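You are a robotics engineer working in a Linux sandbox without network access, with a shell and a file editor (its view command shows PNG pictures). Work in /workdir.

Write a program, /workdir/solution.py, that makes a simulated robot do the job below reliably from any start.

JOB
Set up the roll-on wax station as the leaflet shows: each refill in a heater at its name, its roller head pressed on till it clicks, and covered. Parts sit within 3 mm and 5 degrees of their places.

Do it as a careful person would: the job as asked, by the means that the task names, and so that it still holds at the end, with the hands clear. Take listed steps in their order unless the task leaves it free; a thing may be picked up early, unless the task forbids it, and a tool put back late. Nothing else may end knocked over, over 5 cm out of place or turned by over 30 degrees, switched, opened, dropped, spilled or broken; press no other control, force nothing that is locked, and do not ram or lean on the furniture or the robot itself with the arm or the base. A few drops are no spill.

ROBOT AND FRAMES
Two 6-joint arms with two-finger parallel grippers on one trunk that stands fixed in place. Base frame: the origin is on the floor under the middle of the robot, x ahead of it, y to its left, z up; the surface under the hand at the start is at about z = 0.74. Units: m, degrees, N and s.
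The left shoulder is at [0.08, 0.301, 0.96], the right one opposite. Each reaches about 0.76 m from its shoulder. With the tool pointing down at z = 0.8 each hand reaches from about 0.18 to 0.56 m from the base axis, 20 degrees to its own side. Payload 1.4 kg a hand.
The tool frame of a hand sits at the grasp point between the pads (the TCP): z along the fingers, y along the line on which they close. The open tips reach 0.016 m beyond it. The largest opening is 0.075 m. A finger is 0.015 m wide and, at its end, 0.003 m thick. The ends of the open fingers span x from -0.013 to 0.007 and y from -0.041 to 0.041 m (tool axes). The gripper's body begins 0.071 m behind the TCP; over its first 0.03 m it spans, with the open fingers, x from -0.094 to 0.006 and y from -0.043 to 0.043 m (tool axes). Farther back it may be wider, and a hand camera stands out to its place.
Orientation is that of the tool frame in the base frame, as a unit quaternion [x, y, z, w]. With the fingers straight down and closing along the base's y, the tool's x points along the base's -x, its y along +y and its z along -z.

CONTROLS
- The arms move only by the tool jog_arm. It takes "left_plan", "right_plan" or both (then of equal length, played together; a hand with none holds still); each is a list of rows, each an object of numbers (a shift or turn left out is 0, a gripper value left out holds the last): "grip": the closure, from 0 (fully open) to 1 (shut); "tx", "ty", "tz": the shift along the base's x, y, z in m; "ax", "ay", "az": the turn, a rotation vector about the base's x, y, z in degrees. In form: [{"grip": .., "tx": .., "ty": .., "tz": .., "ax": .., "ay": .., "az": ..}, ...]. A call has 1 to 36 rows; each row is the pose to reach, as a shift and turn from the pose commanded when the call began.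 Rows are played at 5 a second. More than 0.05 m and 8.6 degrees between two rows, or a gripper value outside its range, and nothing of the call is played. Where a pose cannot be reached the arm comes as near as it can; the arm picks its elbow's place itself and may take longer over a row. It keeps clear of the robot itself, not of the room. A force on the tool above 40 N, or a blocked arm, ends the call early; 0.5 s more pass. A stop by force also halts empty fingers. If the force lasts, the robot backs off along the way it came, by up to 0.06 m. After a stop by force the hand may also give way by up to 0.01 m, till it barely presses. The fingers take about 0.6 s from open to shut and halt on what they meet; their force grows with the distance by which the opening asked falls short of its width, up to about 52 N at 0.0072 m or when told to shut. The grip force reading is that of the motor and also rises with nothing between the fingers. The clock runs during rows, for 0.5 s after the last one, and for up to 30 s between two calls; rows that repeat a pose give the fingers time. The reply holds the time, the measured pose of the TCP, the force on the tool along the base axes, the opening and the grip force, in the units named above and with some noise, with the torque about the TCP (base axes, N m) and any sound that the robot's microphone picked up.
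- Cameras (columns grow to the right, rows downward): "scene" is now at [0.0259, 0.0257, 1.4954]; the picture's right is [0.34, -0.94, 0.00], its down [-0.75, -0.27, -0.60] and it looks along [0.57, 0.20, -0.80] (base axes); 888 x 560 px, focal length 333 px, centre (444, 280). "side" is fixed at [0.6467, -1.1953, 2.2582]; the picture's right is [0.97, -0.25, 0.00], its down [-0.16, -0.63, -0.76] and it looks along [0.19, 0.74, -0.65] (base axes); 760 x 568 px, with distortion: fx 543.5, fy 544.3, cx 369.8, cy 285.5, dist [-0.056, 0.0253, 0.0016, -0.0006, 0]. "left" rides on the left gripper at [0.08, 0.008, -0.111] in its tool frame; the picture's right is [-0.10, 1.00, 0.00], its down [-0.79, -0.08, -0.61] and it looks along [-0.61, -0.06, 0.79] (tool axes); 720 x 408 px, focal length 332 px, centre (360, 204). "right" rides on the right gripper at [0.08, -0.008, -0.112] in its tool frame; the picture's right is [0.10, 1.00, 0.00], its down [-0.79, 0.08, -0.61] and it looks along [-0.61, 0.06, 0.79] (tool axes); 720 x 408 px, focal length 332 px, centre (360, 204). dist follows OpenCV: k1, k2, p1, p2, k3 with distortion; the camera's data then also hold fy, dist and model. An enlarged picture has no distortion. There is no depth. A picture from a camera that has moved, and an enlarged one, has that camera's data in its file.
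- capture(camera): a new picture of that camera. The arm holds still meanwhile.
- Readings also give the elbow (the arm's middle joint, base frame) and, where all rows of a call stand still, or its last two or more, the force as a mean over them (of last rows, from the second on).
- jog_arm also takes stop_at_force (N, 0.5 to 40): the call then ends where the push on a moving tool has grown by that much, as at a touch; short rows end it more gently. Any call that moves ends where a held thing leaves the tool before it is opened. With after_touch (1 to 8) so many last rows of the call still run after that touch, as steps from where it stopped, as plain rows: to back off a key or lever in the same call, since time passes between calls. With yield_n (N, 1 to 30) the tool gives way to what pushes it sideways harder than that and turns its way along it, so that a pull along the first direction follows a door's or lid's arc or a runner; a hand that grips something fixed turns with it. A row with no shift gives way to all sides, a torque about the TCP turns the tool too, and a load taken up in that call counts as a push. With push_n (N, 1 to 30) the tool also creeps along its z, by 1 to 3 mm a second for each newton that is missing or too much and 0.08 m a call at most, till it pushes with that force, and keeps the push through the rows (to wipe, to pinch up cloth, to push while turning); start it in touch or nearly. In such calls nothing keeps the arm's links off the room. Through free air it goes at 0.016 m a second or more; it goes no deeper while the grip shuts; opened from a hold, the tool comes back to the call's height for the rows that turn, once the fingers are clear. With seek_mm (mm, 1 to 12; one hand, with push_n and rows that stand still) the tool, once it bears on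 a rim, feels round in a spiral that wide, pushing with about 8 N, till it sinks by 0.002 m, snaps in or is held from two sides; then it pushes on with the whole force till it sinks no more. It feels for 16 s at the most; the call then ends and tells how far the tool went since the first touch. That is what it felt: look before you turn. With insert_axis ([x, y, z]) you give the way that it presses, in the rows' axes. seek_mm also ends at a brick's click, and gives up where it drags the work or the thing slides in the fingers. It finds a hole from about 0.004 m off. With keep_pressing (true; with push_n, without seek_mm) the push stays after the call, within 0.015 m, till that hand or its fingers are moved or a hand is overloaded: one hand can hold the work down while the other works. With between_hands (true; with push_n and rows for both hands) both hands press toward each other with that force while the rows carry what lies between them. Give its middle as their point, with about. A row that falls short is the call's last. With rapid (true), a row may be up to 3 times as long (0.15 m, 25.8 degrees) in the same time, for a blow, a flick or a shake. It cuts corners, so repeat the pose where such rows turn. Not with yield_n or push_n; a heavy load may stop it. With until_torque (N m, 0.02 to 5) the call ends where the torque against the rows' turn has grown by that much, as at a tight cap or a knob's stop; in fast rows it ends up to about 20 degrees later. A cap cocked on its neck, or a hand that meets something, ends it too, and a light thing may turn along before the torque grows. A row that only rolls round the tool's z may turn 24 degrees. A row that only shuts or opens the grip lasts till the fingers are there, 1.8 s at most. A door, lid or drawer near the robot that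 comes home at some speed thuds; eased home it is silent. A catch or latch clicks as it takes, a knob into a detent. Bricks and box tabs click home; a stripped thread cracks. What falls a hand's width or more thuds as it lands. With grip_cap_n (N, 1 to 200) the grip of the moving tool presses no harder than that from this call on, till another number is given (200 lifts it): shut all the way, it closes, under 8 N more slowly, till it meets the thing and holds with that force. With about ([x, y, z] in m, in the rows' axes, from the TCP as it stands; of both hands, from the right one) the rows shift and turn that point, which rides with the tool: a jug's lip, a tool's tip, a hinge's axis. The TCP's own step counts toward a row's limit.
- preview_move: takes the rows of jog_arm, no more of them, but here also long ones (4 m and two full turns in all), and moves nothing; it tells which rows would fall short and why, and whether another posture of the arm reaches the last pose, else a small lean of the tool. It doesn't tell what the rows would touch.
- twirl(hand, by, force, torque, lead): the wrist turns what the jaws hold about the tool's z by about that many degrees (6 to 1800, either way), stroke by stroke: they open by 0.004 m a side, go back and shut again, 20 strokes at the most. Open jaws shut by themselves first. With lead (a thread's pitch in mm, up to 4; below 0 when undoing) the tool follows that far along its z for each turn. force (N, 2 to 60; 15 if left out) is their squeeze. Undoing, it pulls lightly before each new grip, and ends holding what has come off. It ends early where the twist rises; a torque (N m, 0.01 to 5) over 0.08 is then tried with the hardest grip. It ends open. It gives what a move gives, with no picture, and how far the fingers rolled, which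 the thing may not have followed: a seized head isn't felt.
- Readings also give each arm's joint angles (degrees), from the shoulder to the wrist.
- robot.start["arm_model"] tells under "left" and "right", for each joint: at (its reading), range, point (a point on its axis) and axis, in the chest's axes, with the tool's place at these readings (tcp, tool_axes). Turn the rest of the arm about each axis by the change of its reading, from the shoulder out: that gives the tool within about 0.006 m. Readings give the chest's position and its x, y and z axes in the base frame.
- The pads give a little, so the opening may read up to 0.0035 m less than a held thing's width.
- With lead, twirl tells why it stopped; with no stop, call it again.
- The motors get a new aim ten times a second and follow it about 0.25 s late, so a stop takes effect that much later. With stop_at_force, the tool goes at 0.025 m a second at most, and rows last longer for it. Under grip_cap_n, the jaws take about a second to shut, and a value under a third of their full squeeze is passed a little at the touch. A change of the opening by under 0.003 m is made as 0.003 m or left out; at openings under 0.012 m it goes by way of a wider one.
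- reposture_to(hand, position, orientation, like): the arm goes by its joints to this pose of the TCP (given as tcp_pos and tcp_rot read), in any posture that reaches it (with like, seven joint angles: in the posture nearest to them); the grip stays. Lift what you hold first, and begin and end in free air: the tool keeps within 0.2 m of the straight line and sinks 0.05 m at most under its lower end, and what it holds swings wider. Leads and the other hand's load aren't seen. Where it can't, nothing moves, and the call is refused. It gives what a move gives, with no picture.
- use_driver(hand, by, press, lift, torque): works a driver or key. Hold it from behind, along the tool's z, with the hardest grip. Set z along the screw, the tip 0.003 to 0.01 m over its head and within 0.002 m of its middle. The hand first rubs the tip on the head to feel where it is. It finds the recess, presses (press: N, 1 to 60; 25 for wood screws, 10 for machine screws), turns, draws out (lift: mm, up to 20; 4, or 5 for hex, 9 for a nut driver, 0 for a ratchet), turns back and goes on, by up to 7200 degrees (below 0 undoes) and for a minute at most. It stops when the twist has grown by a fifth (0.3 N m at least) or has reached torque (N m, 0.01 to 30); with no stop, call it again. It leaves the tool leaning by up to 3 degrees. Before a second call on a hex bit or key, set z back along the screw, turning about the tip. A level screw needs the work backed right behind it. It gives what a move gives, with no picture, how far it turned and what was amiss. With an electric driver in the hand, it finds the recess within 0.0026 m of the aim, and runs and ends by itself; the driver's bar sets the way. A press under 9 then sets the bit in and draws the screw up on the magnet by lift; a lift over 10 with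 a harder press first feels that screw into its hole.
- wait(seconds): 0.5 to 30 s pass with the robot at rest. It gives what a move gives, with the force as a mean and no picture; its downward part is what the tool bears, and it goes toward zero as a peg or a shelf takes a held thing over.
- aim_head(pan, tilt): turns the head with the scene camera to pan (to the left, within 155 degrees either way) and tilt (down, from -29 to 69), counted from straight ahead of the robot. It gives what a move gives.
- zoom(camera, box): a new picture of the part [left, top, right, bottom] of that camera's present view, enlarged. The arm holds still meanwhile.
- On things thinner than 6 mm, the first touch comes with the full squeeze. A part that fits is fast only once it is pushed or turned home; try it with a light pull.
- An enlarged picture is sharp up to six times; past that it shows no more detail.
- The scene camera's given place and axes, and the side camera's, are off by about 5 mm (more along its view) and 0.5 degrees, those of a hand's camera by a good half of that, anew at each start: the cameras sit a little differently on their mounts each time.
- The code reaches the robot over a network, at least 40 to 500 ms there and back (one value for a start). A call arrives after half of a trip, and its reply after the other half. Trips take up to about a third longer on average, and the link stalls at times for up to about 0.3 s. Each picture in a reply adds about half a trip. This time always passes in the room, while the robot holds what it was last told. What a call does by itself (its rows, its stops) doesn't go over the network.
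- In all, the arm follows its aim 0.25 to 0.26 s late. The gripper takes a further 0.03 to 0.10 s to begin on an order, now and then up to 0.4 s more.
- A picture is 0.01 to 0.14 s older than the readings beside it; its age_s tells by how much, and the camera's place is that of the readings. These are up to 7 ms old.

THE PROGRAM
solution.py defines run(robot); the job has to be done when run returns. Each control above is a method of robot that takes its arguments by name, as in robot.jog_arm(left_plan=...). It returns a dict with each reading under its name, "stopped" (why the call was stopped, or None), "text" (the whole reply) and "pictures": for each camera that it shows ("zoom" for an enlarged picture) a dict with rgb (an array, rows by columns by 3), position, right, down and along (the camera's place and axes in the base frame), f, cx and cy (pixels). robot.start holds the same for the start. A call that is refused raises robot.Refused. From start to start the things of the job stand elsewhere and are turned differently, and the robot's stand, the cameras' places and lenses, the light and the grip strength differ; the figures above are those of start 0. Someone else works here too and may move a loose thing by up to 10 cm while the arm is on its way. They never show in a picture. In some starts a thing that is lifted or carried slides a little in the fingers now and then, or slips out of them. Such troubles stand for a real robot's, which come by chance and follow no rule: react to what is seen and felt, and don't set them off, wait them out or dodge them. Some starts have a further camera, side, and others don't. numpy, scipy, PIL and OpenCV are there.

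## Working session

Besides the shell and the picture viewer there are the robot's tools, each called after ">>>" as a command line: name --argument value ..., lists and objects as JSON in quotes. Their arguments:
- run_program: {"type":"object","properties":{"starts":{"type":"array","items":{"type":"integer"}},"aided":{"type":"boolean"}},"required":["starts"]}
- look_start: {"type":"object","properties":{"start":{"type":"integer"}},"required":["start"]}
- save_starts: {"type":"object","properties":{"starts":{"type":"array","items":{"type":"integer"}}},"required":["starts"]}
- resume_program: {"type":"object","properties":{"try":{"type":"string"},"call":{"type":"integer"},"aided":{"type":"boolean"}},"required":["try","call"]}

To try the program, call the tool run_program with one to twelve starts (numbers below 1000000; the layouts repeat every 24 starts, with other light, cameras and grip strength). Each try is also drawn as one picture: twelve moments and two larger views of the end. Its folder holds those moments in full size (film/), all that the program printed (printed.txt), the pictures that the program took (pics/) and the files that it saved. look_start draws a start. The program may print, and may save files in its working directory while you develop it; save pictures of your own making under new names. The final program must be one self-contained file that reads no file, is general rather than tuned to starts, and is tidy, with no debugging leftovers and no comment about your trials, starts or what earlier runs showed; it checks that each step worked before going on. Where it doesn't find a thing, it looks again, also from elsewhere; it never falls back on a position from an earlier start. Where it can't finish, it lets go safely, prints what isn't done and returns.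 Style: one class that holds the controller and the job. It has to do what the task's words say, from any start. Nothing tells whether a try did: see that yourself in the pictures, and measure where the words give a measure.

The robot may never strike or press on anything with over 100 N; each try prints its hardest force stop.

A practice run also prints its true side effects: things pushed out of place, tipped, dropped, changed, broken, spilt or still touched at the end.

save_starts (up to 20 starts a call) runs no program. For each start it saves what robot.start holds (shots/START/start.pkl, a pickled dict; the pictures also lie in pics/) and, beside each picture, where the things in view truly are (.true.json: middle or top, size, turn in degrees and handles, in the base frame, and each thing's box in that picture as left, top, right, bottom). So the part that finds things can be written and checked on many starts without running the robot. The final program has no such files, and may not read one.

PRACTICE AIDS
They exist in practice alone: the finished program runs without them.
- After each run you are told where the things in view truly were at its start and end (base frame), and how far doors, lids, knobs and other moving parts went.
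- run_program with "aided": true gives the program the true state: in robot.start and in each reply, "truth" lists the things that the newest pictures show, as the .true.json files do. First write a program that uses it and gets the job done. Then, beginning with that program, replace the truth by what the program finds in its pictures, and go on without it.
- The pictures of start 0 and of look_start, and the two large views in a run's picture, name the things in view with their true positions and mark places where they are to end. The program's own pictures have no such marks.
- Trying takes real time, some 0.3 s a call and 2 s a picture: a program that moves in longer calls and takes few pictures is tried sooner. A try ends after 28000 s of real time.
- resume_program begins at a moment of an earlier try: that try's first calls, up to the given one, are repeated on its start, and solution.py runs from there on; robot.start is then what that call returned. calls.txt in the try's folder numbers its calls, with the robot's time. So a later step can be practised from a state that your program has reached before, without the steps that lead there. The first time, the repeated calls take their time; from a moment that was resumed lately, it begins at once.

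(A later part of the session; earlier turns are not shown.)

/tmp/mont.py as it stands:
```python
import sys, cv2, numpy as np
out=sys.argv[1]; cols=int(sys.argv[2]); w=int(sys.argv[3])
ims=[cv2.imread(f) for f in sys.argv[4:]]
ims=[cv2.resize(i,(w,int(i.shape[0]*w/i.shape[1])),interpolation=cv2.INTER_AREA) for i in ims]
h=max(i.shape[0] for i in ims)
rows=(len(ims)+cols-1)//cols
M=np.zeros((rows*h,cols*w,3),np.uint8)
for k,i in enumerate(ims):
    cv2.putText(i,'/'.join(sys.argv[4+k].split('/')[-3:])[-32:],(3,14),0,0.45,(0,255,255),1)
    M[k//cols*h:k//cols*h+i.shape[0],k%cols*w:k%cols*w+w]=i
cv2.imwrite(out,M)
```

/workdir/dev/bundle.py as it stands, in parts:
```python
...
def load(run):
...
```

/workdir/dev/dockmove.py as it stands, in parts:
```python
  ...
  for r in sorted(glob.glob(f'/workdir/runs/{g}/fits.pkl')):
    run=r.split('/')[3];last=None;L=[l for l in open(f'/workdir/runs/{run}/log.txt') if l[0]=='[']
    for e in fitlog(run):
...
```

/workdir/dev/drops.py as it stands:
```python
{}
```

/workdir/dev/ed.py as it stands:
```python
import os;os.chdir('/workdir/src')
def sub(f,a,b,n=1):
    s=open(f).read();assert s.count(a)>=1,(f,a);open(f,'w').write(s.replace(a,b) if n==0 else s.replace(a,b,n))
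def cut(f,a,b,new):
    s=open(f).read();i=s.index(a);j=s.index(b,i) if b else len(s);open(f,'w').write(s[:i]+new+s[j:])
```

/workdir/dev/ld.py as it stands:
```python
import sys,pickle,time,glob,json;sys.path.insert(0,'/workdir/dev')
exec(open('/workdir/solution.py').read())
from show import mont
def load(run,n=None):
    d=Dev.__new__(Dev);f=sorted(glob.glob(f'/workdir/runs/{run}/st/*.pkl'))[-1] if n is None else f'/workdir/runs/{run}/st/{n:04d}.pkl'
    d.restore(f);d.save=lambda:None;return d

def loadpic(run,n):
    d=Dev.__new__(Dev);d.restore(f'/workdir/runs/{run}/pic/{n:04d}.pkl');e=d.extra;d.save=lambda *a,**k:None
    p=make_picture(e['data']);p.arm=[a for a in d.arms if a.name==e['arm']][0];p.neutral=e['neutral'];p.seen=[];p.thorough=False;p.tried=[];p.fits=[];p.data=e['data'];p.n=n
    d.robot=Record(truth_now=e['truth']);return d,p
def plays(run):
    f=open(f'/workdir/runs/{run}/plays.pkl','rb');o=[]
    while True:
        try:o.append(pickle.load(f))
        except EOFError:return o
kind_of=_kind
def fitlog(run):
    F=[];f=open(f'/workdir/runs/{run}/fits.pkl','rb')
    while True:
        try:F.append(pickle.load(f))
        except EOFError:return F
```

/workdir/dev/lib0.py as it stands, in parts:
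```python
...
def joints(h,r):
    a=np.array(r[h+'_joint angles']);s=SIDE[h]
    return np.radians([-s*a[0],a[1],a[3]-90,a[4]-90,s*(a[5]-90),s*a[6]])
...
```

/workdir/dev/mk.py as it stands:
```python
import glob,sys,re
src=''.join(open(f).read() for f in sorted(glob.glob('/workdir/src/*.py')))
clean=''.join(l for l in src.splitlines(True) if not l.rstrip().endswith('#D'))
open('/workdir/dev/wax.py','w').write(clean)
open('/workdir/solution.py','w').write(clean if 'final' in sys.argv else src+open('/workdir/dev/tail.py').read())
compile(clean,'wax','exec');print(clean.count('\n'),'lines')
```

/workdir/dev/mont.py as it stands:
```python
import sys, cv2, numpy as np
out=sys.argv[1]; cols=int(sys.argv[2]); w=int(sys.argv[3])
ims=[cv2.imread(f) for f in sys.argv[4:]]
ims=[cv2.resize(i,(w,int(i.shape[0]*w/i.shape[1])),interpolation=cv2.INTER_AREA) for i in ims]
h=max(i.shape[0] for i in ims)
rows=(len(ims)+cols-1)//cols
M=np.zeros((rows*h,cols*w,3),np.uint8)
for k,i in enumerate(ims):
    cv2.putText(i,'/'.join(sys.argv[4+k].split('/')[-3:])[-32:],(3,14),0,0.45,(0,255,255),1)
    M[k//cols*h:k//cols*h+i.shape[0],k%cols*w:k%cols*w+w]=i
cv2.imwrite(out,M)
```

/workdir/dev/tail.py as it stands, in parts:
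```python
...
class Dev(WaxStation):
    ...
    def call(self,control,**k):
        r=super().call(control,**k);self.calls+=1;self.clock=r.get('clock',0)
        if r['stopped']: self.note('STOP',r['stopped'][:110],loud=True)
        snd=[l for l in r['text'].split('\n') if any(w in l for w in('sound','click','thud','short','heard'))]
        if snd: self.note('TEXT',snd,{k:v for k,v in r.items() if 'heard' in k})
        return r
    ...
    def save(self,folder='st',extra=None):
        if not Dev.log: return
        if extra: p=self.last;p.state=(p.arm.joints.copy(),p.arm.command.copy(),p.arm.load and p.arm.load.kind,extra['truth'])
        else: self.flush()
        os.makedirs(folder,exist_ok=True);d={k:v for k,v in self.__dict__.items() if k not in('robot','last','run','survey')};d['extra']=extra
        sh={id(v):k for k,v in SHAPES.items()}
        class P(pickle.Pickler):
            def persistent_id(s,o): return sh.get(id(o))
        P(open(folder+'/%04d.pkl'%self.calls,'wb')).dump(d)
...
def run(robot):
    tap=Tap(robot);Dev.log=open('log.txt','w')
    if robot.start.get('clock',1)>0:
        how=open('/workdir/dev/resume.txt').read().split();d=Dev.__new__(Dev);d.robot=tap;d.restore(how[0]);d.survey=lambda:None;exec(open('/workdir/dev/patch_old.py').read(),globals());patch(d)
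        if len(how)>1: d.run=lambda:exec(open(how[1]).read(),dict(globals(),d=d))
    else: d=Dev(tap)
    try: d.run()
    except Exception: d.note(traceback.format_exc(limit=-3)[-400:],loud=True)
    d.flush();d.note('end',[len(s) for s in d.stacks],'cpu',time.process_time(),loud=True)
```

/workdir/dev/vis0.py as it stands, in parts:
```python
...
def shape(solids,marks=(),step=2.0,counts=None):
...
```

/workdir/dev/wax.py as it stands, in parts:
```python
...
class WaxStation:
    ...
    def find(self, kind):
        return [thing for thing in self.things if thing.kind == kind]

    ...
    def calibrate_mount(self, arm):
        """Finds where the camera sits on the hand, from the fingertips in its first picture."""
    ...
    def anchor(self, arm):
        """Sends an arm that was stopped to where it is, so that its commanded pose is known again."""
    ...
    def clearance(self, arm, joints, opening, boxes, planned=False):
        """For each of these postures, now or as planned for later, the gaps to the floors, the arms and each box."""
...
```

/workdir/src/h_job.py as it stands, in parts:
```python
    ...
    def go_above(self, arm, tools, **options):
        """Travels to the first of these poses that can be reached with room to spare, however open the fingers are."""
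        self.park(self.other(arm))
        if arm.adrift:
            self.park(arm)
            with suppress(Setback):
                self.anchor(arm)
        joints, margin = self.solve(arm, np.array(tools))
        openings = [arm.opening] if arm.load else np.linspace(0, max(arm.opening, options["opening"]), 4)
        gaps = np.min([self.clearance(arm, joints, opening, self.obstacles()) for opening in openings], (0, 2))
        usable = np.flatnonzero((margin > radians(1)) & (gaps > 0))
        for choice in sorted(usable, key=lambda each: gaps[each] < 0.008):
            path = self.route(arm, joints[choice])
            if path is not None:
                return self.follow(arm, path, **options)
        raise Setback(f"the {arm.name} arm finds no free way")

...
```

```bash
cd /workdir/src && cat > /tmp/e.py <<'E'
exec(open('/workdir/dev/ed.py').read())
sub('h_job.py','key=lambda each: gaps[each] < 0.008)','key=lambda each: (gaps[each] < 0.008, gaps[each] < 0.02))')
E
python3 /tmp/e.py; cd ..; python3 dev/mk.py
v(){ grep -v "      pic" runs/$1/log.txt | awk -F'[][ ]' -v A=$2 -v B=$3 '/^\[/{n=$2} n>=A && n<=B' | cut -c1-170; echo; }
v 051_start45 135 170; v 051_start45 275 288; v 046_start17 50 95 | grep -i "plan\|sleeve"; v 046_start17 280 300; v 046_start17 438 462; v 046_start12 408 432
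```

```text
2011 lines
[139 284s] grasp [-0.1 -0.2  0.2] [ 0.1  0.  -0.1] 58.8
[145 297s]    hover [-0.3 -1.9 50.4] [1.1 1.2 0.5] lag [-0.   0.2  0.2 -1.1 -0.8  0.2] T[0.451, -0.016, 0.854] y77 t2
[151 304s]    ready [0.3 0.1 0.2 0.1] [-5.  -7.9] [ 4.6  4.7 36.6] [ 8.1 -4.9 -0.1] lag [-0.1  0.8 -1.1 -0.4 -1.1  0.1] T[0.45, -0.014, 0.84] y76 t9
[152 311s]    blind [-0.8  1.1  7.3] [1.1 0.  0.1] lag [ 0.6  0.6 -0.1  2.1  0.3 -0.2] T[0.449, -0.016, 0.812] y76 t1
[154 311s]    straight [-0.4  0.2  8.1] [1.3 0.2 0.1] lag [ 0.5  0.6 -0.2  2.2  0.6 -0.1] T[0.449, -0.016, 0.812] y76 t1
[155 314s]    down [-0.4 -1.3  0.5] [-0.1 -0.  -0. ] lag [ 0.2  1.   0.5 -0.3 -0.4 -0.5] T[0.449, -0.016, 0.804] y76 t0
[158 317s]    sits? [-0.  -0.   1.1] [ 0.1 -0.2] T[0.449, -0.016, 0.804] y76 t0
[158 317s] plan sleeve [41. 27. 85.] up -0.8 left stage [44. 27. 77.] cost 4.3 w59 tilt pick -20 put 30
[161 331s] SETBACK the sleeve is not where it was
[167 341s] adopt? sleeve [44. 32. 77.] 0.92 1.00 c0.61 up0.0 m139
[167 341s] plan sleeve [47. 28. 77.] up 0.0 left FINAL cost 1.8 w59 tilt pick -44 put 45
[169 352s] reconsider sleeve 0.94/1.00 m140 > 0.94/1.00 m140 c0.61 dz1.00

[277 541s]    sits? [-0.4  0.4  0.5] [-0.1  0.1] T[0.427, -0.099, 0.825] y-104 t0
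[277 541s] plan narrow head [ 43. -33.  75.] up 1.0 right FINAL cost 0.9 w25 tilt pick 25 put 25
[279 546s] SETBACK the narrow head is not where it was
[284 553s] adopt? narrow head [ 46. -39.  76.] 0.83 1.00 c0.32 up1.0 m126
[284 553s] plan narrow head [ 46. -39.  75.] up 1.0 right FINAL cost 0.9 w25 tilt pick 24 put 25
[286 558s] reconsider narrow head 0.89/1.00 m110 > 0.88/1.00 m108 c0.45 dz1.00

[56 151s] adopt? sleeve [30. 32. 76.] 0.92 0.96 c0.60 up0.0 m107
[56 151s] plan sleeve [60. 33. 75.] up 1.0 left FINAL cost 1.4 w59 tilt pick 40 put 40
[58 159s] reconsider sleeve 0.86/0.90 m101 > 0.86/0.90 m99 c0.55 dz1.00
[87 199s] plan sleeve [54. 47. 85.] up -1.0 left stage [48. 37. 77.] cost 4.6 w59 tilt pick -45 put 45
[90 212s] reconsider sleeve 0.81/1.00 m77 > 0.93/1.00 m134 c0.54 dz-1.00
[90 212s] adopt? sleeve [54. 47. 80.] 0.93 1.00 c0.54 up1.0 m134
[90 212s] SETBACK the sleeve lies otherwise than it seemed
[92 216s] plan sleeve [54. 47. 75.] up 1.0 left FINAL cost 0.3 w35 tilt pick 15 put 15
[94 222s] reconsider sleeve 0.93/1.00 m95 > 0.93/1.00 m95 c0.65 dz1.00
[283 545s]    ready [-2.7 -0.4 -3.5]
[285 549s]    push 4 [-2.5  0.  -1.2] [ 0.   2.8  1.5  3.   0.3 -0.5] 6.2 T[0.582, 0.036, 0.896] y9 t1
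[286 551s]    push 8 [-2.9  1.   0.8] [ 0.2  4.   3.1  5.2  0.1 -0.6] 6.2 T[0.582, 0.036, 0.896] y8 t2
[287 552s] TEXT ['heard: snap'] {'heard': 'snap'}
[287 552s]    push 12 [-1.6  4.8  4.3] [ 0.1  5.2  4.3  7.3  0.  -0.6] 6.7 T[0.582, 0.037, 0.893] y8 t4
[288 554s] STOP stopped in row 5 (left hand): the held thing left the tool; the commanded pose is now the measured one
[288 554s] PRESS TROUBLE the left arm was stopped in row 5 (left hand): the held thing left the tool; the commanded pose is now the measured one
[290 558s] plan medium head [ 42. -17.  76.] up -0.4 right stage [ 47. -34.  76.] cost 4.1 w49 tilt pick -3 put 2
[293 570s] reconsider medium head 0.84/1.00 m111 > 0.84/1.00 m112 c0.35 dz1.00

[440 843s]    hover [ 9.4  2.1 34.6] [-1.9 -0.3  0.7] lag [-0.  -1.6 -0.  -0.7 -0.6 -0.3] T[0.577, 0.037, 0.935] y-172 t1
[444 848s]    ready [0.2 0.1 0.4 inf] [-6.  -9.8] [-0.5 -2.3 24.9] [10.1 -6.3 -0.9] lag [ 0.3 -0.8 -0.4 -0.4 -0.6 -0.2] T[0.587, 0.046, 0.925] y-175 t12
[446 858s]    blind [-4.7  3.7  8. ] [ 1.1  1.5 -0.1] lag [ 0.2  0.4 -0.   2.1  0.1 -0. ] T[0.588, 0.039, 0.911] y-174 t22
[448 858s]    straight [-13.4  -1.2  10.7] [1.6 0.6 0.5] lag [ 0.2  0.5 -0.1  2.2 -0.  -0.2] T[0.588, 0.039, 0.911] y-174 t22
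[450 860s] TROUBLE there is no room to lead the cover in
[450 860s] SETBACK there is no room to lead the cover in
[451 862s] plan cover [58.  4. 96.] up 0.9 left stage [38. 16. 75.] cost 3.9 w25 tilt pick 40 put 32
[460 883s] adopt? cover [37. 16. 75.] 0.91 1.00 c0.68 up1.0 m47
[460 883s] plan cover [37. 16. 74.] up 1.0 left FINAL cost 2.3 w25 tilt pick 39 put 40
[462 888s] reconsider cover 0.92/1.00 m49 > 0.92/1.00 m49 c0.65 dz1.00

[408 762s] adopt? medium head [ 48. -46.  77.] 0.83 1.00 c0.39 up1.0 m113
[408 762s] plan medium head [ 48. -46.  75.] up 1.0 right FINAL cost 0.9 w49 tilt pick 21 put 20
[410 770s] reconsider medium head 0.89/1.00 m129 > 0.89/1.00 m130 c0.48 dz1.00
[415 776s] grasp [ 0.6 -2.9 -0.8] [ 0.4  0.5 -0.1] 48.4
[420 782s]    hover [ 0.3 -5.3 35.3] [-5.1  0.6 -0.1] lag [ 0.1  0.3  0.8 -0.6  0.6  0.3] T[0.523, -0.072, 0.928] y94 t4
[420 782s] TROUBLE there is no room to lead the medium head in
[420 782s] SETBACK there is no room to lead the medium head in
[421 785s] plan medium head [52. -7. 97.] up 1.0 right stage [ 48. -46.  75.] cost 3.2 w49 tilt pick 26 put 1
[429 805s] adopt? leaflet [80. -9. 87.] 0.93 0.13 c0.35 up1.0 m11
[430 805s] adopt? medium head [ 48. -46.  77.] 0.85 1.00 c0.43 up1.0 m117
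[430 805s] plan medium head [ 48. -46.  75.] up 1.0 right FINAL cost 0.9 w25 tilt pick -19 put -20
[432 812s] reconsider medium head 0.91/1.00 m95 > 0.91/1.00 m103 c0.47 dz1.00
```

>>> save_starts --starts '[21]'

```text
shots/21: start.pkl, pics/000_scene.true.json, pics/000_right.true.json, pics/000_left.true.json, pics/000_side.true.json
```

```bash
cd /workdir && python3 - <<'E'
s=open('dev/tail.py').read()
s=s.replace("""    if robot.start.get('clock',1)>0:
""","""    if robot.start.get('clock',1)>0 and open('/workdir/dev/resume.txt').read().startswith('fresh'):
        tap.start=pickle.load(open(open('/workdir/dev/resume.txt').read().split()[1],'rb'));d=Dev(tap);d.call('wait',seconds=.5)
        for a in d.arms: a.command=a.joints.copy()
        for a in d.arms: o=a.opening;a.opening=.075;d.calibrate_mount(a);a.opening=o;a.adrift=True;d.anchor(a)
        d.calibrate_mount=lambda a:None
    elif robot.start.get('clock',1)>0:
""").replace("'run','survey')}","'run','survey','calibrate_mount')}")
open('dev/tail.py','w').write(s)
E
echo "fresh /workdir/shots/21/start.pkl" > dev/resume.txt; python3 dev/mk.py; ls shots/21; df -h /workdir | tail -1
```

```text
2011 lines
pics
start.pkl
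/dev/vda        252G   17G   65G  21% /
```

>>> resume_program --try "050_start21" --call 74 --aided true

```text
start 21: the program ran to its end; ended at 1197 s after 502 calls; force stops 0; side effects: none; picture: runs/053_start21/film.png
truly, at the start (base frame, m): wax heater dock middle [0.454, -0.017, 0.759], turned 77.0 degrees; heater sleeve middle [0.594, 0.17, 0.798], turned 124.0 degrees; honey wax refill middle [0.559, -0.245, 0.807], turned -97.0 degrees; roller cover middle [0.489, 0.414, 0.76], turned 63.0 degrees; heater sleeve middle [0.576, 0.249, 0.798], turned 79.0 degrees; rose wax refill middle [0.55, -0.33, 0.807], turned -97.0 degrees; roller cover middle [0.494, 0.25, 0.76], turned -73.0 degrees; heater sleeve middle [0.301, 0.308, 0.757], turned -93.0 degrees; aloe wax refill middle [0.458, -0.416, 0.807], turned 61.0 degrees; roller cover middle [0.408, 0.208, 0.76], turned -93.0 degrees; wide roller head middle [0.392, -0.367, 0.759], turned -168.0 degrees; medium roller head middle [0.375, -0.225, 0.752], turned -98.0 degrees; narrow roller head middle [0.445, -0.318, 0.763], turned -97.0 degrees; left wax station board middle [0.494, 0.286, 0.744], turned -93.0 degrees; right wax station board middle [0.495, -0.323, 0.748], turned -97.0 degrees
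truly, at the end (base frame, m): wax heater dock middle [0.454, -0.017, 0.759], turned 77.0 degrees; heater sleeve middle [0.467, 0.067, 0.804], turned 76.0 degrees; honey wax refill middle [0.428, -0.097, 0.825], turned -103.0 degrees; roller cover middle [0.447, -0.016, 0.902], turned 76.0 degrees; heater sleeve middle [0.428, -0.098, 0.804], turned 76.0 degrees; rose wax refill middle [0.447, -0.017, 0.825], turned -104.0 degrees; roller cover middle [0.429, -0.097, 0.902], turned -103.0 degrees; heater sleeve middle [0.447, -0.016, 0.804], turned 76.0 degrees; aloe wax refill middle [0.466, 0.066, 0.825], turned 76.0 degrees; roller cover middle [0.466, 0.066, 0.902], turned -104.0 degrees; wide roller head middle [0.428, -0.097, 0.893], turned 77.0 degrees; medium roller head middle [0.447, -0.017, 0.893], turned -104.0 degrees; narrow roller head middle [0.466, 0.066, 0.893], turned 77.0 degrees; right wax station board middle [0.495, -0.323, 0.748], turned -97.0 degrees; left wax station board middle [0.494, 0.286, 0.744], turned -93.0 degrees
[135 498s] SETBACK the sleeve is not where it was
[502 1196s] end [4, 4, 4] cpu 123.0
```

```bash
cd /workdir; v(){ grep -v "      pic" runs/$1/log.txt | awk -F'[][ ]' -v A=$2 -v B=$3 '/^\[/{n=$2} n>=A && n<=B' | cut -c1-170; echo; }; v 053_start21 0 175 | grep "plan\|SETB\|adopt? sleeve\|reconsider"; grep "pic 13[0-9]" runs/053_start21/log.txt | cut -c1-200; ls runs/053_start21/ov | tr '\n' ' ' | cut -c500-900
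```

```text
[13 241s] adopt? sleeve [52. 37. 78.] 0.92 1.00 c0.65 up0.0 m97
[40 303s] adopt? sleeve [28. 31. 76.] 0.91 1.00 c0.61 up0.0 m110
[41 303s] adopt? sleeve [57. 17. 80.] 0.96 1.00 c0.58 up1.0 m151
[41 303s] plan sleeve [57. 17. 75.] up 1.0 left FINAL cost 0.5 w35 tilt pick 25 put 25
[43 315s] reconsider sleeve 0.85/0.86 m67 > 0.87/0.87 m70 c0.59 dz1.00
[66 351s] plan sleeve [33. 30. 76.] up 0.0 left stage [45. 27. 77.] cost 3.9 w59 tilt pick -20 put -20
[68 368s] reconsider sleeve 0.94/0.65 m62 > 0.94/0.66 m62 c0.68 dz1.00
[84 395s] adopt? sleeve [41. 31. 77.] 0.96 0.87 c0.69 up0.0 m95
[84 395s] plan sleeve [45. 27. 77.] up 0.0 left FINAL cost 1.8 w59 tilt pick -44 put 45
[86 405s] reconsider sleeve 0.94/1.00 m138 > 0.94/1.00 m138 c0.59 dz1.00
[113 449s] plan sleeve [48. 32. 78.] up 0.0 left stage [44. 28. 78.] cost 8.6 w35 tilt pick 0 put 0
[115 462s] reconsider sleeve 0.93/1.00 m71 > 0.93/1.00 m71 c0.67 dz1.00
[133 490s] adopt? sleeve [43. 33. 78.] 0.87 1.00 c0.48 up0.0 m98
[133 490s] plan sleeve [44. 28. 78.] up 0.0 left FINAL cost 1.9 w35 tilt pick -50 put 40
[135 498s] SETBACK the sleeve is not where it was
[140 508s] adopt? sleeve [42. 36. 78.] 0.92 1.00 c0.66 up0.0 m97
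[140 508s] plan sleeve [44. 31. 78.] up 0.0 left FINAL cost 2.1 w35 tilt pick -50 put 40
[142 517s] reconsider sleeve 0.93/1.00 m96 > 0.97/1.00 m78 c0.70 dz-1.00
[169 564s] plan aloe refill [ 44. -42.  75.] up 1.0 right FINAL cost 1.0 w25 tilt pick 35 put 35
[172 574s] reconsider aloe refill 0.94/0.69 m61 > 0.94/0.70 m63 c0.60 dz1.00
      pic 132 left: +boar 0.89/0.54/0.8; cove 0.70/0.39/0.6; cove 0.72/0.36/0.7; +cove 0.96/1.00/1.1
      pic 133 left: +slee 0.87/1.00/0.7
      pic 135 left: +boar 0.94/0.52/1.9; slee 0.44/1.00/2.6; slee 0.49/1.00/2.2; +cove 0.98/0.47/0.8; +cove 0.88/0.36/0.5; cove 0.91/0.39/1.1; +cove 0.87/0.68/2.9; cove 0.88/0.72/1.6
      pic 139 left: +boar 0.87/0.57/0.6; boar 0.88/0.57/0.4; +dock 0.90/0.25/1.3; +slee 0.93/0.83/1.5; cove 0.72/1.00/0.7; cove 0.72/1.00/0.5; +cove 0.95/0.56/0.4; +cove 0.96/1.00/0.8
.jpg 0124.jpg 0126.jpg 0132.jpg 0133.jpg 0135.jpg 0139.jpg 0140.jpg 0142.jpg 0144.jpg 0146.jpg 0151.jpg 0154.jpg 0155.jpg 0157.jpg 0158.jpg 0164.jpg 0165.jpg 0169.jpg 0172.jpg 0174.jpg 0177.jpg 0181.jpg 0183.jpg 0184.jpg 0186.jpg 0187.jpg 0191.jpg 0192.jpg 0196.jpg 0198.jpg 0200.jpg 0204.jpg 0211.jpg 0213.jpg 0214.jpg 0216.jpg 0217.jpg 0220.jpg 0221.jpg 0225.jpg 0227.jpg 0229.jpg 0231.jpg 0234.jpg 
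```

```bash
cd /workdir/runs/053_start21/ov; python3 ../../../dev/mont.py /tmp/m.png 2 640 0132.jpg 0133.jpg 0135.jpg 0139.jpg; cd /workdir; cat > /tmp/a.py <<'E'
exec(open('/workdir/dev/ld.py').read())
for f in fitlog('053_start21'):
    if 124<=f['n']<=142: print(f['n'],[(t['centre'],t['yaw'],t['tilt']) for t in f['truth'] if 'sleeve' in t['name'] and t['centre'][1]>.2])
E
python3 /tmp/a.py
```

```text
124 [([0.522, 0.37, 0.819], 7.0, 91)]
126 [([0.447, 0.333, 0.823], -4.0, 90)]
132 [([0.451, 0.333, 0.777], 149.0, 90)]
133 [([0.451, 0.333, 0.777], 149.0, 90)]
135 [([0.444, 0.363, 0.777], 138.0, 90)]
139 [([0.444, 0.363, 0.777], 138.0, 90)]
140 [([0.444, 0.363, 0.777], 138.0, 90)]
142 [([0.444, 0.363, 0.777], 138.0, 90)]
```

View /tmp/m.png

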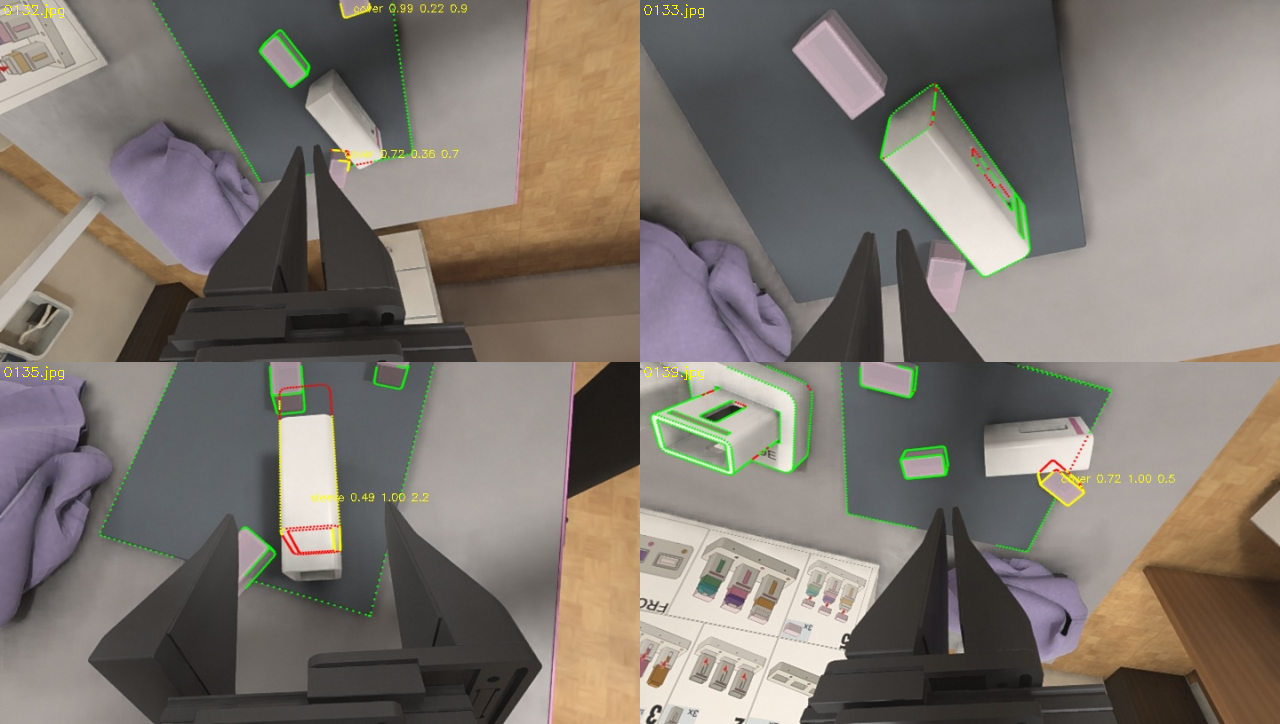

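```bash
cd /workdir; cat > /tmp/a.py <<'E'
exec(open('/workdir/dev/ld.py').read())
d=load('053_start21',133);p=[x for x in plays('053_start21') if x['n']==134][0];a=d.arms[0]
s=[t for t in d.find('sleeve') if not t.parent][0];B=[(s.local@f,h) for f,h in s.shape.boxes]
print(d.clearance(a,p['path'],a.opening,B)[:,3:].min(1)*1000, d.clearance(a,p['path'][-1:],.075,B)[:,3:].min(1)*1000)
E
python3 /tmp/a.py
```

```text
[166.2 144.2 134.1 119.9 102.4  84.2  75.2  66.8  59.2  52.   40.6  32.4  27.1  24.1  23.6] [28.8]
```

>>> run_program --starts '[93,37,38,39,43,46]' --aided true

```text
start 93: the program ran to its end; ended at 891 s after 510 calls; force stops 0; side effects: none; picture: runs/054_start93/film.png
truly, at the start (base frame, m): wax heater dock middle [0.454, -0.017, 0.759], turned 76.0 degrees; heater sleeve middle [0.594, 0.17, 0.798], turned 124.0 degrees; honey wax refill middle [0.559, -0.245, 0.807], turned -97.0 degrees; roller cover middle [0.489, 0.413, 0.76], turned 63.0 degrees; heater sleeve middle [0.576, 0.249, 0.798], turned 79.0 degrees; rose wax refill middle [0.55, -0.33, 0.807], turned -97.0 degrees; roller cover middle [0.494, 0.25, 0.76], turned -73.0 degrees; heater sleeve middle [0.301, 0.308, 0.757], turned -93.0 degrees; aloe wax refill middle [0.458, -0.416, 0.807], turned 61.0 degrees; roller cover middle [0.408, 0.208, 0.76], turned -93.0 degrees; wide roller head middle [0.392, -0.367, 0.759], turned -168.0 degrees; medium roller head middle [0.375, -0.225, 0.752], turned -98.0 degrees; narrow roller head middle [0.445, -0.318, 0.763], turned -97.0 degrees; left wax station board middle [0.494, 0.286, 0.744], turned -93.0 degrees; right wax station board middle [0.495, -0.323, 0.748], turned -97.0 degrees
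truly, at the end (base frame, m): wax heater dock middle [0.454, -0.017, 0.759], turned 76.0 degrees; heater sleeve middle [0.467, 0.066, 0.804], turned 76.0 degrees; honey wax refill middle [0.428, -0.097, 0.825], turned -103.0 degrees; roller cover middle [0.447, -0.014, 0.902], turned 77.0 degrees; heater sleeve middle [0.448, -0.015, 0.804], turned 76.0 degrees; rose wax refill middle [0.447, -0.015, 0.825], turned 76.0 degrees; roller cover middle [0.428, -0.096, 0.902], turned -102.0 degrees; heater sleeve middle [0.428, -0.098, 0.804], turned 77.0 degrees; aloe wax refill middle [0.467, 0.066, 0.825], turned 76.0 degrees; roller cover middle [0.466, 0.066, 0.902], turned -103.0 degrees; wide roller head middle [0.428, -0.097, 0.893], turned 77.0 degrees; medium roller head middle [0.447, -0.014, 0.893], turned -103.0 degrees; narrow roller head middle [0.467, 0.066, 0.893], turned -103.0 degrees; right wax station board middle [0.495, -0.324, 0.748], turned -97.0 degrees; left wax station board middle [0.494, 0.286, 0.744], turned -93.0 degrees
[131 256s] SETBACK the sleeve is not where it was
[510 891s] end [4, 4, 4] cpu 138.1

start 37: the program ran to its end; ended at 849 s after 503 calls; force stops 0; side effects: none; picture: runs/054_start37/film.png
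truly, at the start (base frame, m): wax heater dock middle [0.518, 0.032, 0.759], turned -89.0 degrees; heater sleeve middle [0.504, 0.376, 0.798], turned 174.0 degrees; honey wax refill middle [0.594, -0.175, 0.807], turned -86.0 degrees; roller cover middle [0.44, 0.466, 0.757], turned 156.0 degrees; heater sleeve middle [0.606, 0.427, 0.798], turned 130.0 degrees; rose wax refill middle [0.6, -0.26, 0.807], turned -86.0 degrees; roller cover middle [0.531, 0.315, 0.76], turned 122.0 degrees; heater sleeve middle [0.437, 0.246, 0.798], turned 127.0 degrees; aloe wax refill middle [0.605, -0.345, 0.807], turned -86.0 degrees; roller cover middle [0.552, 0.236, 0.76], turned 97.0 degrees; wide roller head middle [0.425, -0.328, 0.753], turned -90.0 degrees; medium roller head middle [0.465, -0.199, 0.759], turned 27.0 degrees; narrow roller head middle [0.409, -0.245, 0.753], turned -137.0 degrees; right wax station board middle [0.545, -0.264, 0.748], turned -86.0 degrees; pink mailer right front ear middle [0.418, -0.045, 0.576], turned to -0.0 degrees (shut 90.0, open 0.0); left wax station board middle [0.534, 0.329, 0.744], turned -82.0 degrees
truly, at the end (base frame, m): wax heater dock middle [0.517, 0.033, 0.759], turned -89.0 degrees; heater sleeve middle [0.522, 0.032, 0.804], turned 91.0 degrees; honey wax refill middle [0.522, 0.119, 0.825], turned -89.0 degrees; roller cover middle [0.523, 0.12, 0.902], turned 91.0 degrees; heater sleeve middle [0.522, 0.118, 0.804], turned 91.0 degrees; rose wax refill middle [0.523, 0.032, 0.825], turned -89.0 degrees; roller cover middle [0.523, 0.031, 0.902], turned 92.0 degrees; heater sleeve middle [0.523, -0.053, 0.804], turned 91.0 degrees; aloe wax refill middle [0.523, -0.054, 0.825], turned -89.0 degrees;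 roller cover middle [0.523, -0.054, 0.902], turned 91.0 degrees; wide roller head middle [0.522, 0.119, 0.893], turned 91.0 degrees; medium roller head middle [0.523, 0.032, 0.893], turned 91.0 degrees; narrow roller head middle [0.523, -0.054, 0.893], turned 91.0 degrees; left wax station board middle [0.534, 0.329, 0.744], turned -82.0 degrees; right wax station board middle [0.545, -0.264, 0.748], turned -86.0 degrees
truly, parts that move: pink mailer right front ear turns from 90 (shut) to 0 (open) degrees: -0 at the start, -0 to -0 on the way, -0 at the end; pink mailer front wall turns from 90 (shut) to 0 (open) degrees: 0 at the start, 0 to 0 on the way, 0 at the end; pink mailer left front ear turns from 90 (shut) to 0 (open) degrees: -0 at the start, -0 to -0 on the way, -0 at the end
[339 541s] STOP stopped in row 5 (left hand): the held thing left the tool; the commanded pose is now the measured one
[339 541s] PRESS TROUBLE the left arm was stopped in row 5 (left hand): the held thing left the tool; the commanded pose is now the measured one
[370 615s] SETBACK no grasp brings the wide head to its place
[503 849s] end [4, 4, 4] cpu 159.7

start 38: the program ran to its end; ended at 894 s after 533 calls; force stops 0; side effects: none; picture: runs/054_start38/film.png
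truly, at the start (base frame, m): wax heater dock middle [0.495, -0.11, 0.759], turned 91.0 degrees; heater sleeve middle [0.599, 0.266, 0.798], turned -79.0 degrees; honey wax refill middle [0.476, -0.32, 0.807], turned 73.0 degrees; roller cover middle [0.45, 0.3, 0.76], turned 149.0 degrees; heater sleeve middle [0.5, 0.131, 0.798], turned -72.0 degrees; rose wax refill middle [0.537, -0.41, 0.807], turned -90.0 degrees; roller cover middle [0.354, 0.175, 0.757], turned 175.0 degrees; heater sleeve middle [0.379, 0.243, 0.798], turned -107.0 degrees; aloe wax refill middle [0.495, -0.5, 0.807], turned 109.0 degrees; roller cover middle [0.355, 0.117, 0.758], turned 119.0 degrees; wide roller head middle [0.345, -0.525, 0.753], turned -41.0 degrees; medium roller head middle [0.377, -0.385, 0.759], turned 171.0 degrees; narrow roller head middle [0.432, -0.41, 0.763], turned -90.0 degrees; right wax station board middle [0.482, -0.41, 0.748], turned -90.0 degrees
truly, at the end (base frame, m): wax heater dock middle [0.495, -0.11, 0.759], turned 91.0 degrees; heater sleeve middle [0.487, -0.026, 0.804], turned -89.0 degrees; honey wax refill middle [0.49, -0.196, 0.825], turned 92.0 degrees; roller cover middle [0.486, -0.027, 0.902], turned 92.0 degrees; heater sleeve middle [0.49, -0.195, 0.804], turned -88.0 degrees; rose wax refill middle [0.488, -0.109, 0.825], turned 91.0 degrees; roller cover middle [0.488, -0.108, 0.902], turned -89.0 degrees; heater sleeve middle [0.488, -0.109, 0.804], turned -89.0 degrees; aloe wax refill middle [0.487, -0.026, 0.825], turned 91.0 degrees; roller cover middle [0.489, -0.196, 0.902], turned 92.0 degrees; wide roller head middle [0.49, -0.196, 0.893], turned 92.0 degrees; medium roller head middle [0.488, -0.109, 0.893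], turned 91.0 degrees; narrow roller head middle [0.487, -0.026, 0.893], turned -88.0 degrees; right wax station board middle [0.482, -0.41, 0.748], turned -90.0 degrees
[391 677s] SETBACK the narrow head is not where it was
[533 894s] end [4, 4, 4] cpu 203.6

start 39: the program ran to its end; ended at 1022 s after 550 calls; force stops 0; side effects: none; picture: runs/054_start39/film.png
truly, at the start (base frame, m): wax heater dock middle [0.485, -0.005, 0.759], turned 31.0 degrees; heater sleeve middle [0.64, 0.347, 0.798], turned 85.0 degrees; honey wax refill middle [0.579, -0.222, 0.807], turned -89.0 degrees; roller cover middle [0.416, 0.403, 0.757], turned 26.0 degrees; heater sleeve middle [0.341, 0.26, 0.757], turned -72.0 degrees; rose wax refill middle [0.579, -0.307, 0.807], turned -89.0 degrees; roller cover middle [0.558, 0.257, 0.76], turned 128.0 degrees; heater sleeve middle [0.573, 0.368, 0.798], turned -37.0 degrees; aloe wax refill middle [0.536, -0.385, 0.807], turned 74.0 degrees; roller cover middle [0.408, 0.168, 0.756], turned 104.0 degrees; wide roller head middle [0.46, -0.414, 0.759], turned -172.0 degrees; medium roller head middle [0.474, -0.223, 0.763], turned -89.0 degrees; narrow roller head middle [0.431, -0.283, 0.759], turned 96.0 degrees; left wax station board middle [0.541, 0.281, 0.744], turned -94.0 degrees; right wax station board middle [0.524, -0.307, 0.748], turned -89.0 degrees
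truly, at the end (base frame, m): wax heater dock middle [0.485, -0.005, 0.759], turned 31.0 degrees; heater sleeve middle [0.482, 0.001, 0.804], turned 31.0 degrees; honey wax refill middle [0.409, -0.043, 0.825], turned -148.0 degrees; roller cover middle [0.483, 0.002, 0.902], turned -149.0 degrees; heater sleeve middle [0.409, -0.044, 0.804], turned 32.0 degrees; rose wax refill middle [0.483, 0.001, 0.825], turned -149.0 degrees; roller cover middle [0.553, 0.044, 0.902], turned 31.0 degrees; heater sleeve middle [0.554, 0.044, 0.804], turned 31.0 degrees; aloe wax refill middle [0.554, 0.044, 0.825], turned 31.0 degrees; roller cover middle [0.41, -0.044, 0.902], turned -146.0 degrees; wide roller head middle [0.409, -0.044, 0.894], turned -147.0 degrees; medium roller head middle [0.483, 0.001, 0.893], turned -149.0 degrees; narrow roller head middle [0.553, 0.044, 0.893], turned 31.0 degrees; right wax station board middle [0.524, -0.307, 0.748], turned -89.0 degrees; left wax station board middle [0.541, 0.281, 0.744], turned -94.0 degrees
truly, parts that move: nail bar stool seat turns from 0 (shut) to 360 (open) degrees: 0 at the start, 0 to 0 on the way, 0 at the end
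[550 1022s] end [4, 4, 4] cpu 188.2

start 43: the program ran to its end; ended at 896 s after 526 calls; force stops 0; side effects: none; picture: runs/054_start43/film.png
truly, at the start (base frame, m): wax heater dock middle [0.488, 0.04, 0.759], turned -16.0 degrees; heater sleeve middle [0.548, 0.347, 0.798], turned 14.0 degrees; honey wax refill middle [0.54, -0.191, 0.807], turned -90.0 degrees; roller cover middle [0.446, 0.417, 0.76], turned -77.0 degrees; heater sleeve middle [0.47, 0.299, 0.798], turned -64.0 degrees; rose wax refill middle [0.54, -0.276, 0.807], turned -90.0 degrees; roller cover middle [0.376, 0.32, 0.76], turned 27.0 degrees; heater sleeve middle [0.494, 0.206, 0.798], turned -67.0 degrees; aloe wax refill middle [0.539, -0.361, 0.807], turned -90.0 degrees; roller cover middle [0.397, 0.203, 0.76], turned -116.0 degrees; wide roller head middle [0.332, -0.337, 0.751], turned -64.0 degrees; medium roller head middle [0.456, -0.224, 0.759], turned 150.0 degrees; narrow roller head middle [0.436, -0.302, 0.759], turned -64.0 degrees; left wax station board middle [0.463, 0.317, 0.744], turned -89.0 degrees; right wax station board middle [0.485, -0.276, 0.748], turned -90.0 degrees
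truly, at the end (base frame, m): wax heater dock middle [0.488, 0.04, 0.759], turned -16.0 degrees; heater sleeve middle [0.572, 0.022, 0.804], turned -16.0 degrees; honey wax refill middle [0.407, 0.068, 0.825], turned -15.0 degrees; roller cover middle [0.407, 0.068, 0.902], turned -14.0 degrees; heater sleeve middle [0.408, 0.068, 0.804], turned -15.0 degrees; rose wax refill middle [0.49, 0.046, 0.825], turned -14.0 degrees; roller cover middle [0.572, 0.021, 0.902], turned -15.0 degrees; heater sleeve middle [0.49, 0.046, 0.804], turned -15.0 degrees; aloe wax refill middle [0.572, 0.022, 0.825], turned -15.0 degrees; roller cover middle [0.491, 0.045, 0.902], turned -14.0 degrees; wide roller head middle [0.407, 0.068, 0.893], turned 166.0 degrees; medium roller head middle [0.49, 0.046, 0.893], turned 165.0 degrees; narrow roller head middle [0.572, 0.022, 0.893], turned 164.0 degrees; left wax station board middle [0.463, 0.317, 0.744], turned -89.0 degrees; right wax station board middle [0.485, -0.276, 0.748], turned -90.0 degrees
truly, parts that move: nail bar stool seat turns from 0 (shut) to 360 (open) degrees: 0 at the start, 0 to 0 on the way, 0 at the end
[480 813s] SETBACK the cover has slid in the fingers
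[526 896s] end [4, 4, 4] cpu 174.0

start 46: the program ran to its end; ended at 1068 s after 553 calls; force stops 0; side effects: none; picture: runs/054_start46/film.png
truly, at the start (base frame, m): wax heater dock middle [0.53, -0.079, 0.759], turned 5.0 degrees; heater sleeve middle [0.544, 0.442, 0.757], turned 19.0 degrees; honey wax refill middle [0.551, -0.287, 0.807], turned -121.0 degrees; roller cover middle [0.511, 0.317, 0.76], turned -92.0 degrees; heater sleeve middle [0.663, 0.199, 0.798], turned -57.0 degrees; rose wax refill middle [0.588, -0.372, 0.807], turned -93.0 degrees; roller cover middle [0.449, 0.299, 0.76], turned 98.0 degrees; heater sleeve middle [0.483, 0.224, 0.798], turned 49.0 degrees; aloe wax refill middle [0.52, -0.466, 0.807], turned 138.0 degrees; roller cover middle [0.472, 0.136, 0.76], turned 161.0 degrees; wide roller head middle [0.396, -0.477, 0.756], turned 9.0 degrees; medium roller head middle [0.404, -0.276, 0.754], turned -176.0 degrees; narrow roller head middle [0.425, -0.328, 0.759], turned -126.0 degrees; right wax station board middle [0.533, -0.369, 0.748], turned -93.0 degrees; left wax station board middle [0.557, 0.23, 0.744], turned -92.0 degrees
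truly, at the end (base frame, m): wax heater dock middle [0.53, -0.08, 0.759], turned 4.0 degrees; heater sleeve middle [0.444, -0.08, 0.804], turned -176.0 degrees; honey wax refill middle [0.443, -0.08, 0.825], turned -176.0 degrees; roller cover middle [0.443, -0.08, 0.902], turned -176.0 degrees; heater sleeve middle [0.53, -0.074, 0.804], turned 4.0 degrees; rose wax refill middle [0.53, -0.073, 0.825], turned 4.0 degrees; roller cover middle [0.614, -0.068, 0.902], turned -176.0 degrees; heater sleeve middle [0.614, -0.068, 0.804], turned 4.0 degrees; aloe wax refill middle [0.615, -0.068, 0.825], turned -176.0 degrees; roller cover middle [0.53, -0.074, 0.902], turned -176.0 degrees; wide roller head middle [0.443, -0.08, 0.893], turned -176.0 degrees; medium roller head middle [0.53, -0.073, 0.893], turned 5.0 degrees; narrow roller head middle [0.615, -0.068, 0.893], turned 4.0 degrees; right wax station board middle [0.533, -0.369, 0.748], turned -93.0 degrees; left wax station board middle [0.557, 0.23, 0.744], turned -92.0 degrees
truly, parts that move: nail bar stool seat turns from 0 (shut) to 360 (open) degrees: 0 at the start, 0 to 0 on the way, 0 at the end
[255 550s] SETBACK the narrow head is not where it was
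[553 1067s] end [4, 4, 4] cpu 230.5
```

```bash
cd /workdir; cat > dev/knocks.py <<'E'
exec(open('/workdir/dev/ld.py').read())
for run in sys.argv[1:]:
    run=run.split('/')[-1];F=fitlog(run);L=open(f'/workdir/runs/{run}/log.txt').read().split('\n')
    for l in L:
        if 'SETBACK' in l and 'not where' in l:
            n=int(l[1:].split()[0]);kind=l.split('the ')[1].split(' is')[0]
            m=max(int(x[1:].split()[0]) for x in L if '] plan ' in x and int(x[1:].split()[0])<n)
            d=load(run,m);d.note=lambda *a,**k:0
            seen=[]
            for f in F:
                if f['n']<=n+8:
                    for t in f['truth']:
                        if kind_of(t['name'])==kind and t['centre'][2]<.8 and f['n']>n-90:
                            k=(tuple(np.round(t['centre'],2)),round(t['tilt'],-1))
                            if k not in [s[1] for s in seen]: seen.append((f['n'],k))
            B=[(p.local@f,h) for p in d.find(kind) if not p.parent for f,h in p.shape.boxes]
            g=[d.clearance(a,p['path'],a.opening,B)[:,3:].min()*1000 for p in plays(run) if m<p['n']<n for a in d.arms if a.name==p['arm']] if B else []
            print(run,n,kind,np.array(g),[(a,[float(x) for x in b[0]],b[1]) for a,b in seen[-4:]])
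E
python3 dev/knocks.py runs/054_* runs/044_* runs/046_*; v(){ grep -v "      pic" runs/$1/log.txt | awk -F'[][ ]' -v A=$2 -v B=$3 '/^\[/{n=$2} n>=A && n<=B' | cut -c1-170; echo; }; v 054_start37 340 420 | grep -v "push\|ready\|blind\|straight\|hover"
```

```text
054_start38 391 narrow head [34.9 -5.9] [(302, [0.43, -0.41, 0.76], 0), (391, [0.39, -0.48, 0.76], 0)]
054_start46 255 narrow head [45.4] [(166, [0.42, -0.33, 0.76], 110), (252, [0.52, -0.35, 0.76], 0), (255, [0.52, -0.28, 0.76], 0)]
054_start93 131 sleeve [23.4] [(43, [0.59, 0.17, 0.8], 0), (43, [0.58, 0.25, 0.8], 0), (43, [0.3, 0.31, 0.76], 90), (114, [0.46, 0.33, 0.76], 90)]
[341 544s] plan wide head [ 44. -33.  77.] up -0.8 right stage [ 48. -23.  76.] cost 4.0 w49 tilt pick 18 put -17
[344 556s] reconsider wide head 0.92/1.00 m119 > 0.93/1.00 m121 c0.45 dz1.00
[351 564s] grasp [-1.6  0.  -0.9] [-0.1  0.   0.2] 48.6
[362 581s] adopt? wide head [ 47. -22.  76.] 0.81 1.00 c0.54 up-0.3 m58
[363 581s] adopt? wide head [ 52. -59.  77.] 0.59 1.00 c0.22 up-0.8 m0
[366 590s] adopt? wide head [ 47. -22.  76.] 0.74 1.00 c0.41 up-0.3 m61
[367 590s] adopt? wide head [ 74. -26.  77.] 0.55 1.00 c0.27 up-0.2 m-8
[370 615s] adopt? wide head [ 47. -22.  76.] 0.84 1.00 c0.53 up-0.5 m84
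[370 615s] SETBACK no grasp brings the wide head to its place
[375 630s] adopt? wide head [ 47. -22.  76.] 0.95 1.00 c0.61 up-0.3 m85
[375 630s] plan wide head [ 48. -23.  77.] up -0.3 right FINAL cost 3.0 w49 tilt pick -44 put 65
[378 642s] reconsider wide head 1.04/1.00 m103 > 1.04/1.00 m107 c0.56 dz1.00
[384 650s] grasp [-0.6 -0.1 -0.2] [ 0.3  0.  -0.1] 48.6
[404 680s]    sits? [-0.1 -0.   4. ] [ 0.  -1.3] T[0.522, 0.118, 0.897] y90 t1
[404 680s] pressing left 0.2 28.0 11.2 -5.0
[407 688s] anchored [-0.1 -0.   0.1 -0.1  0.   0.1] clock: 687.5
left_tcp_pos: [0.2994, 0.4391, 1.0422]
left_tcp
[416 702s] TEXT ['heard: snap'] {'heard': 'snap'}
[418 706s] plan cover [56. 23. 75.] up 1.0 left FINAL cost 1.8 w49 tilt pick 46 put 45
[420 712s] reconsider cover 0.94/1.00 m57 > 0.94/1.00 m57 c0.54 dz1.00
```

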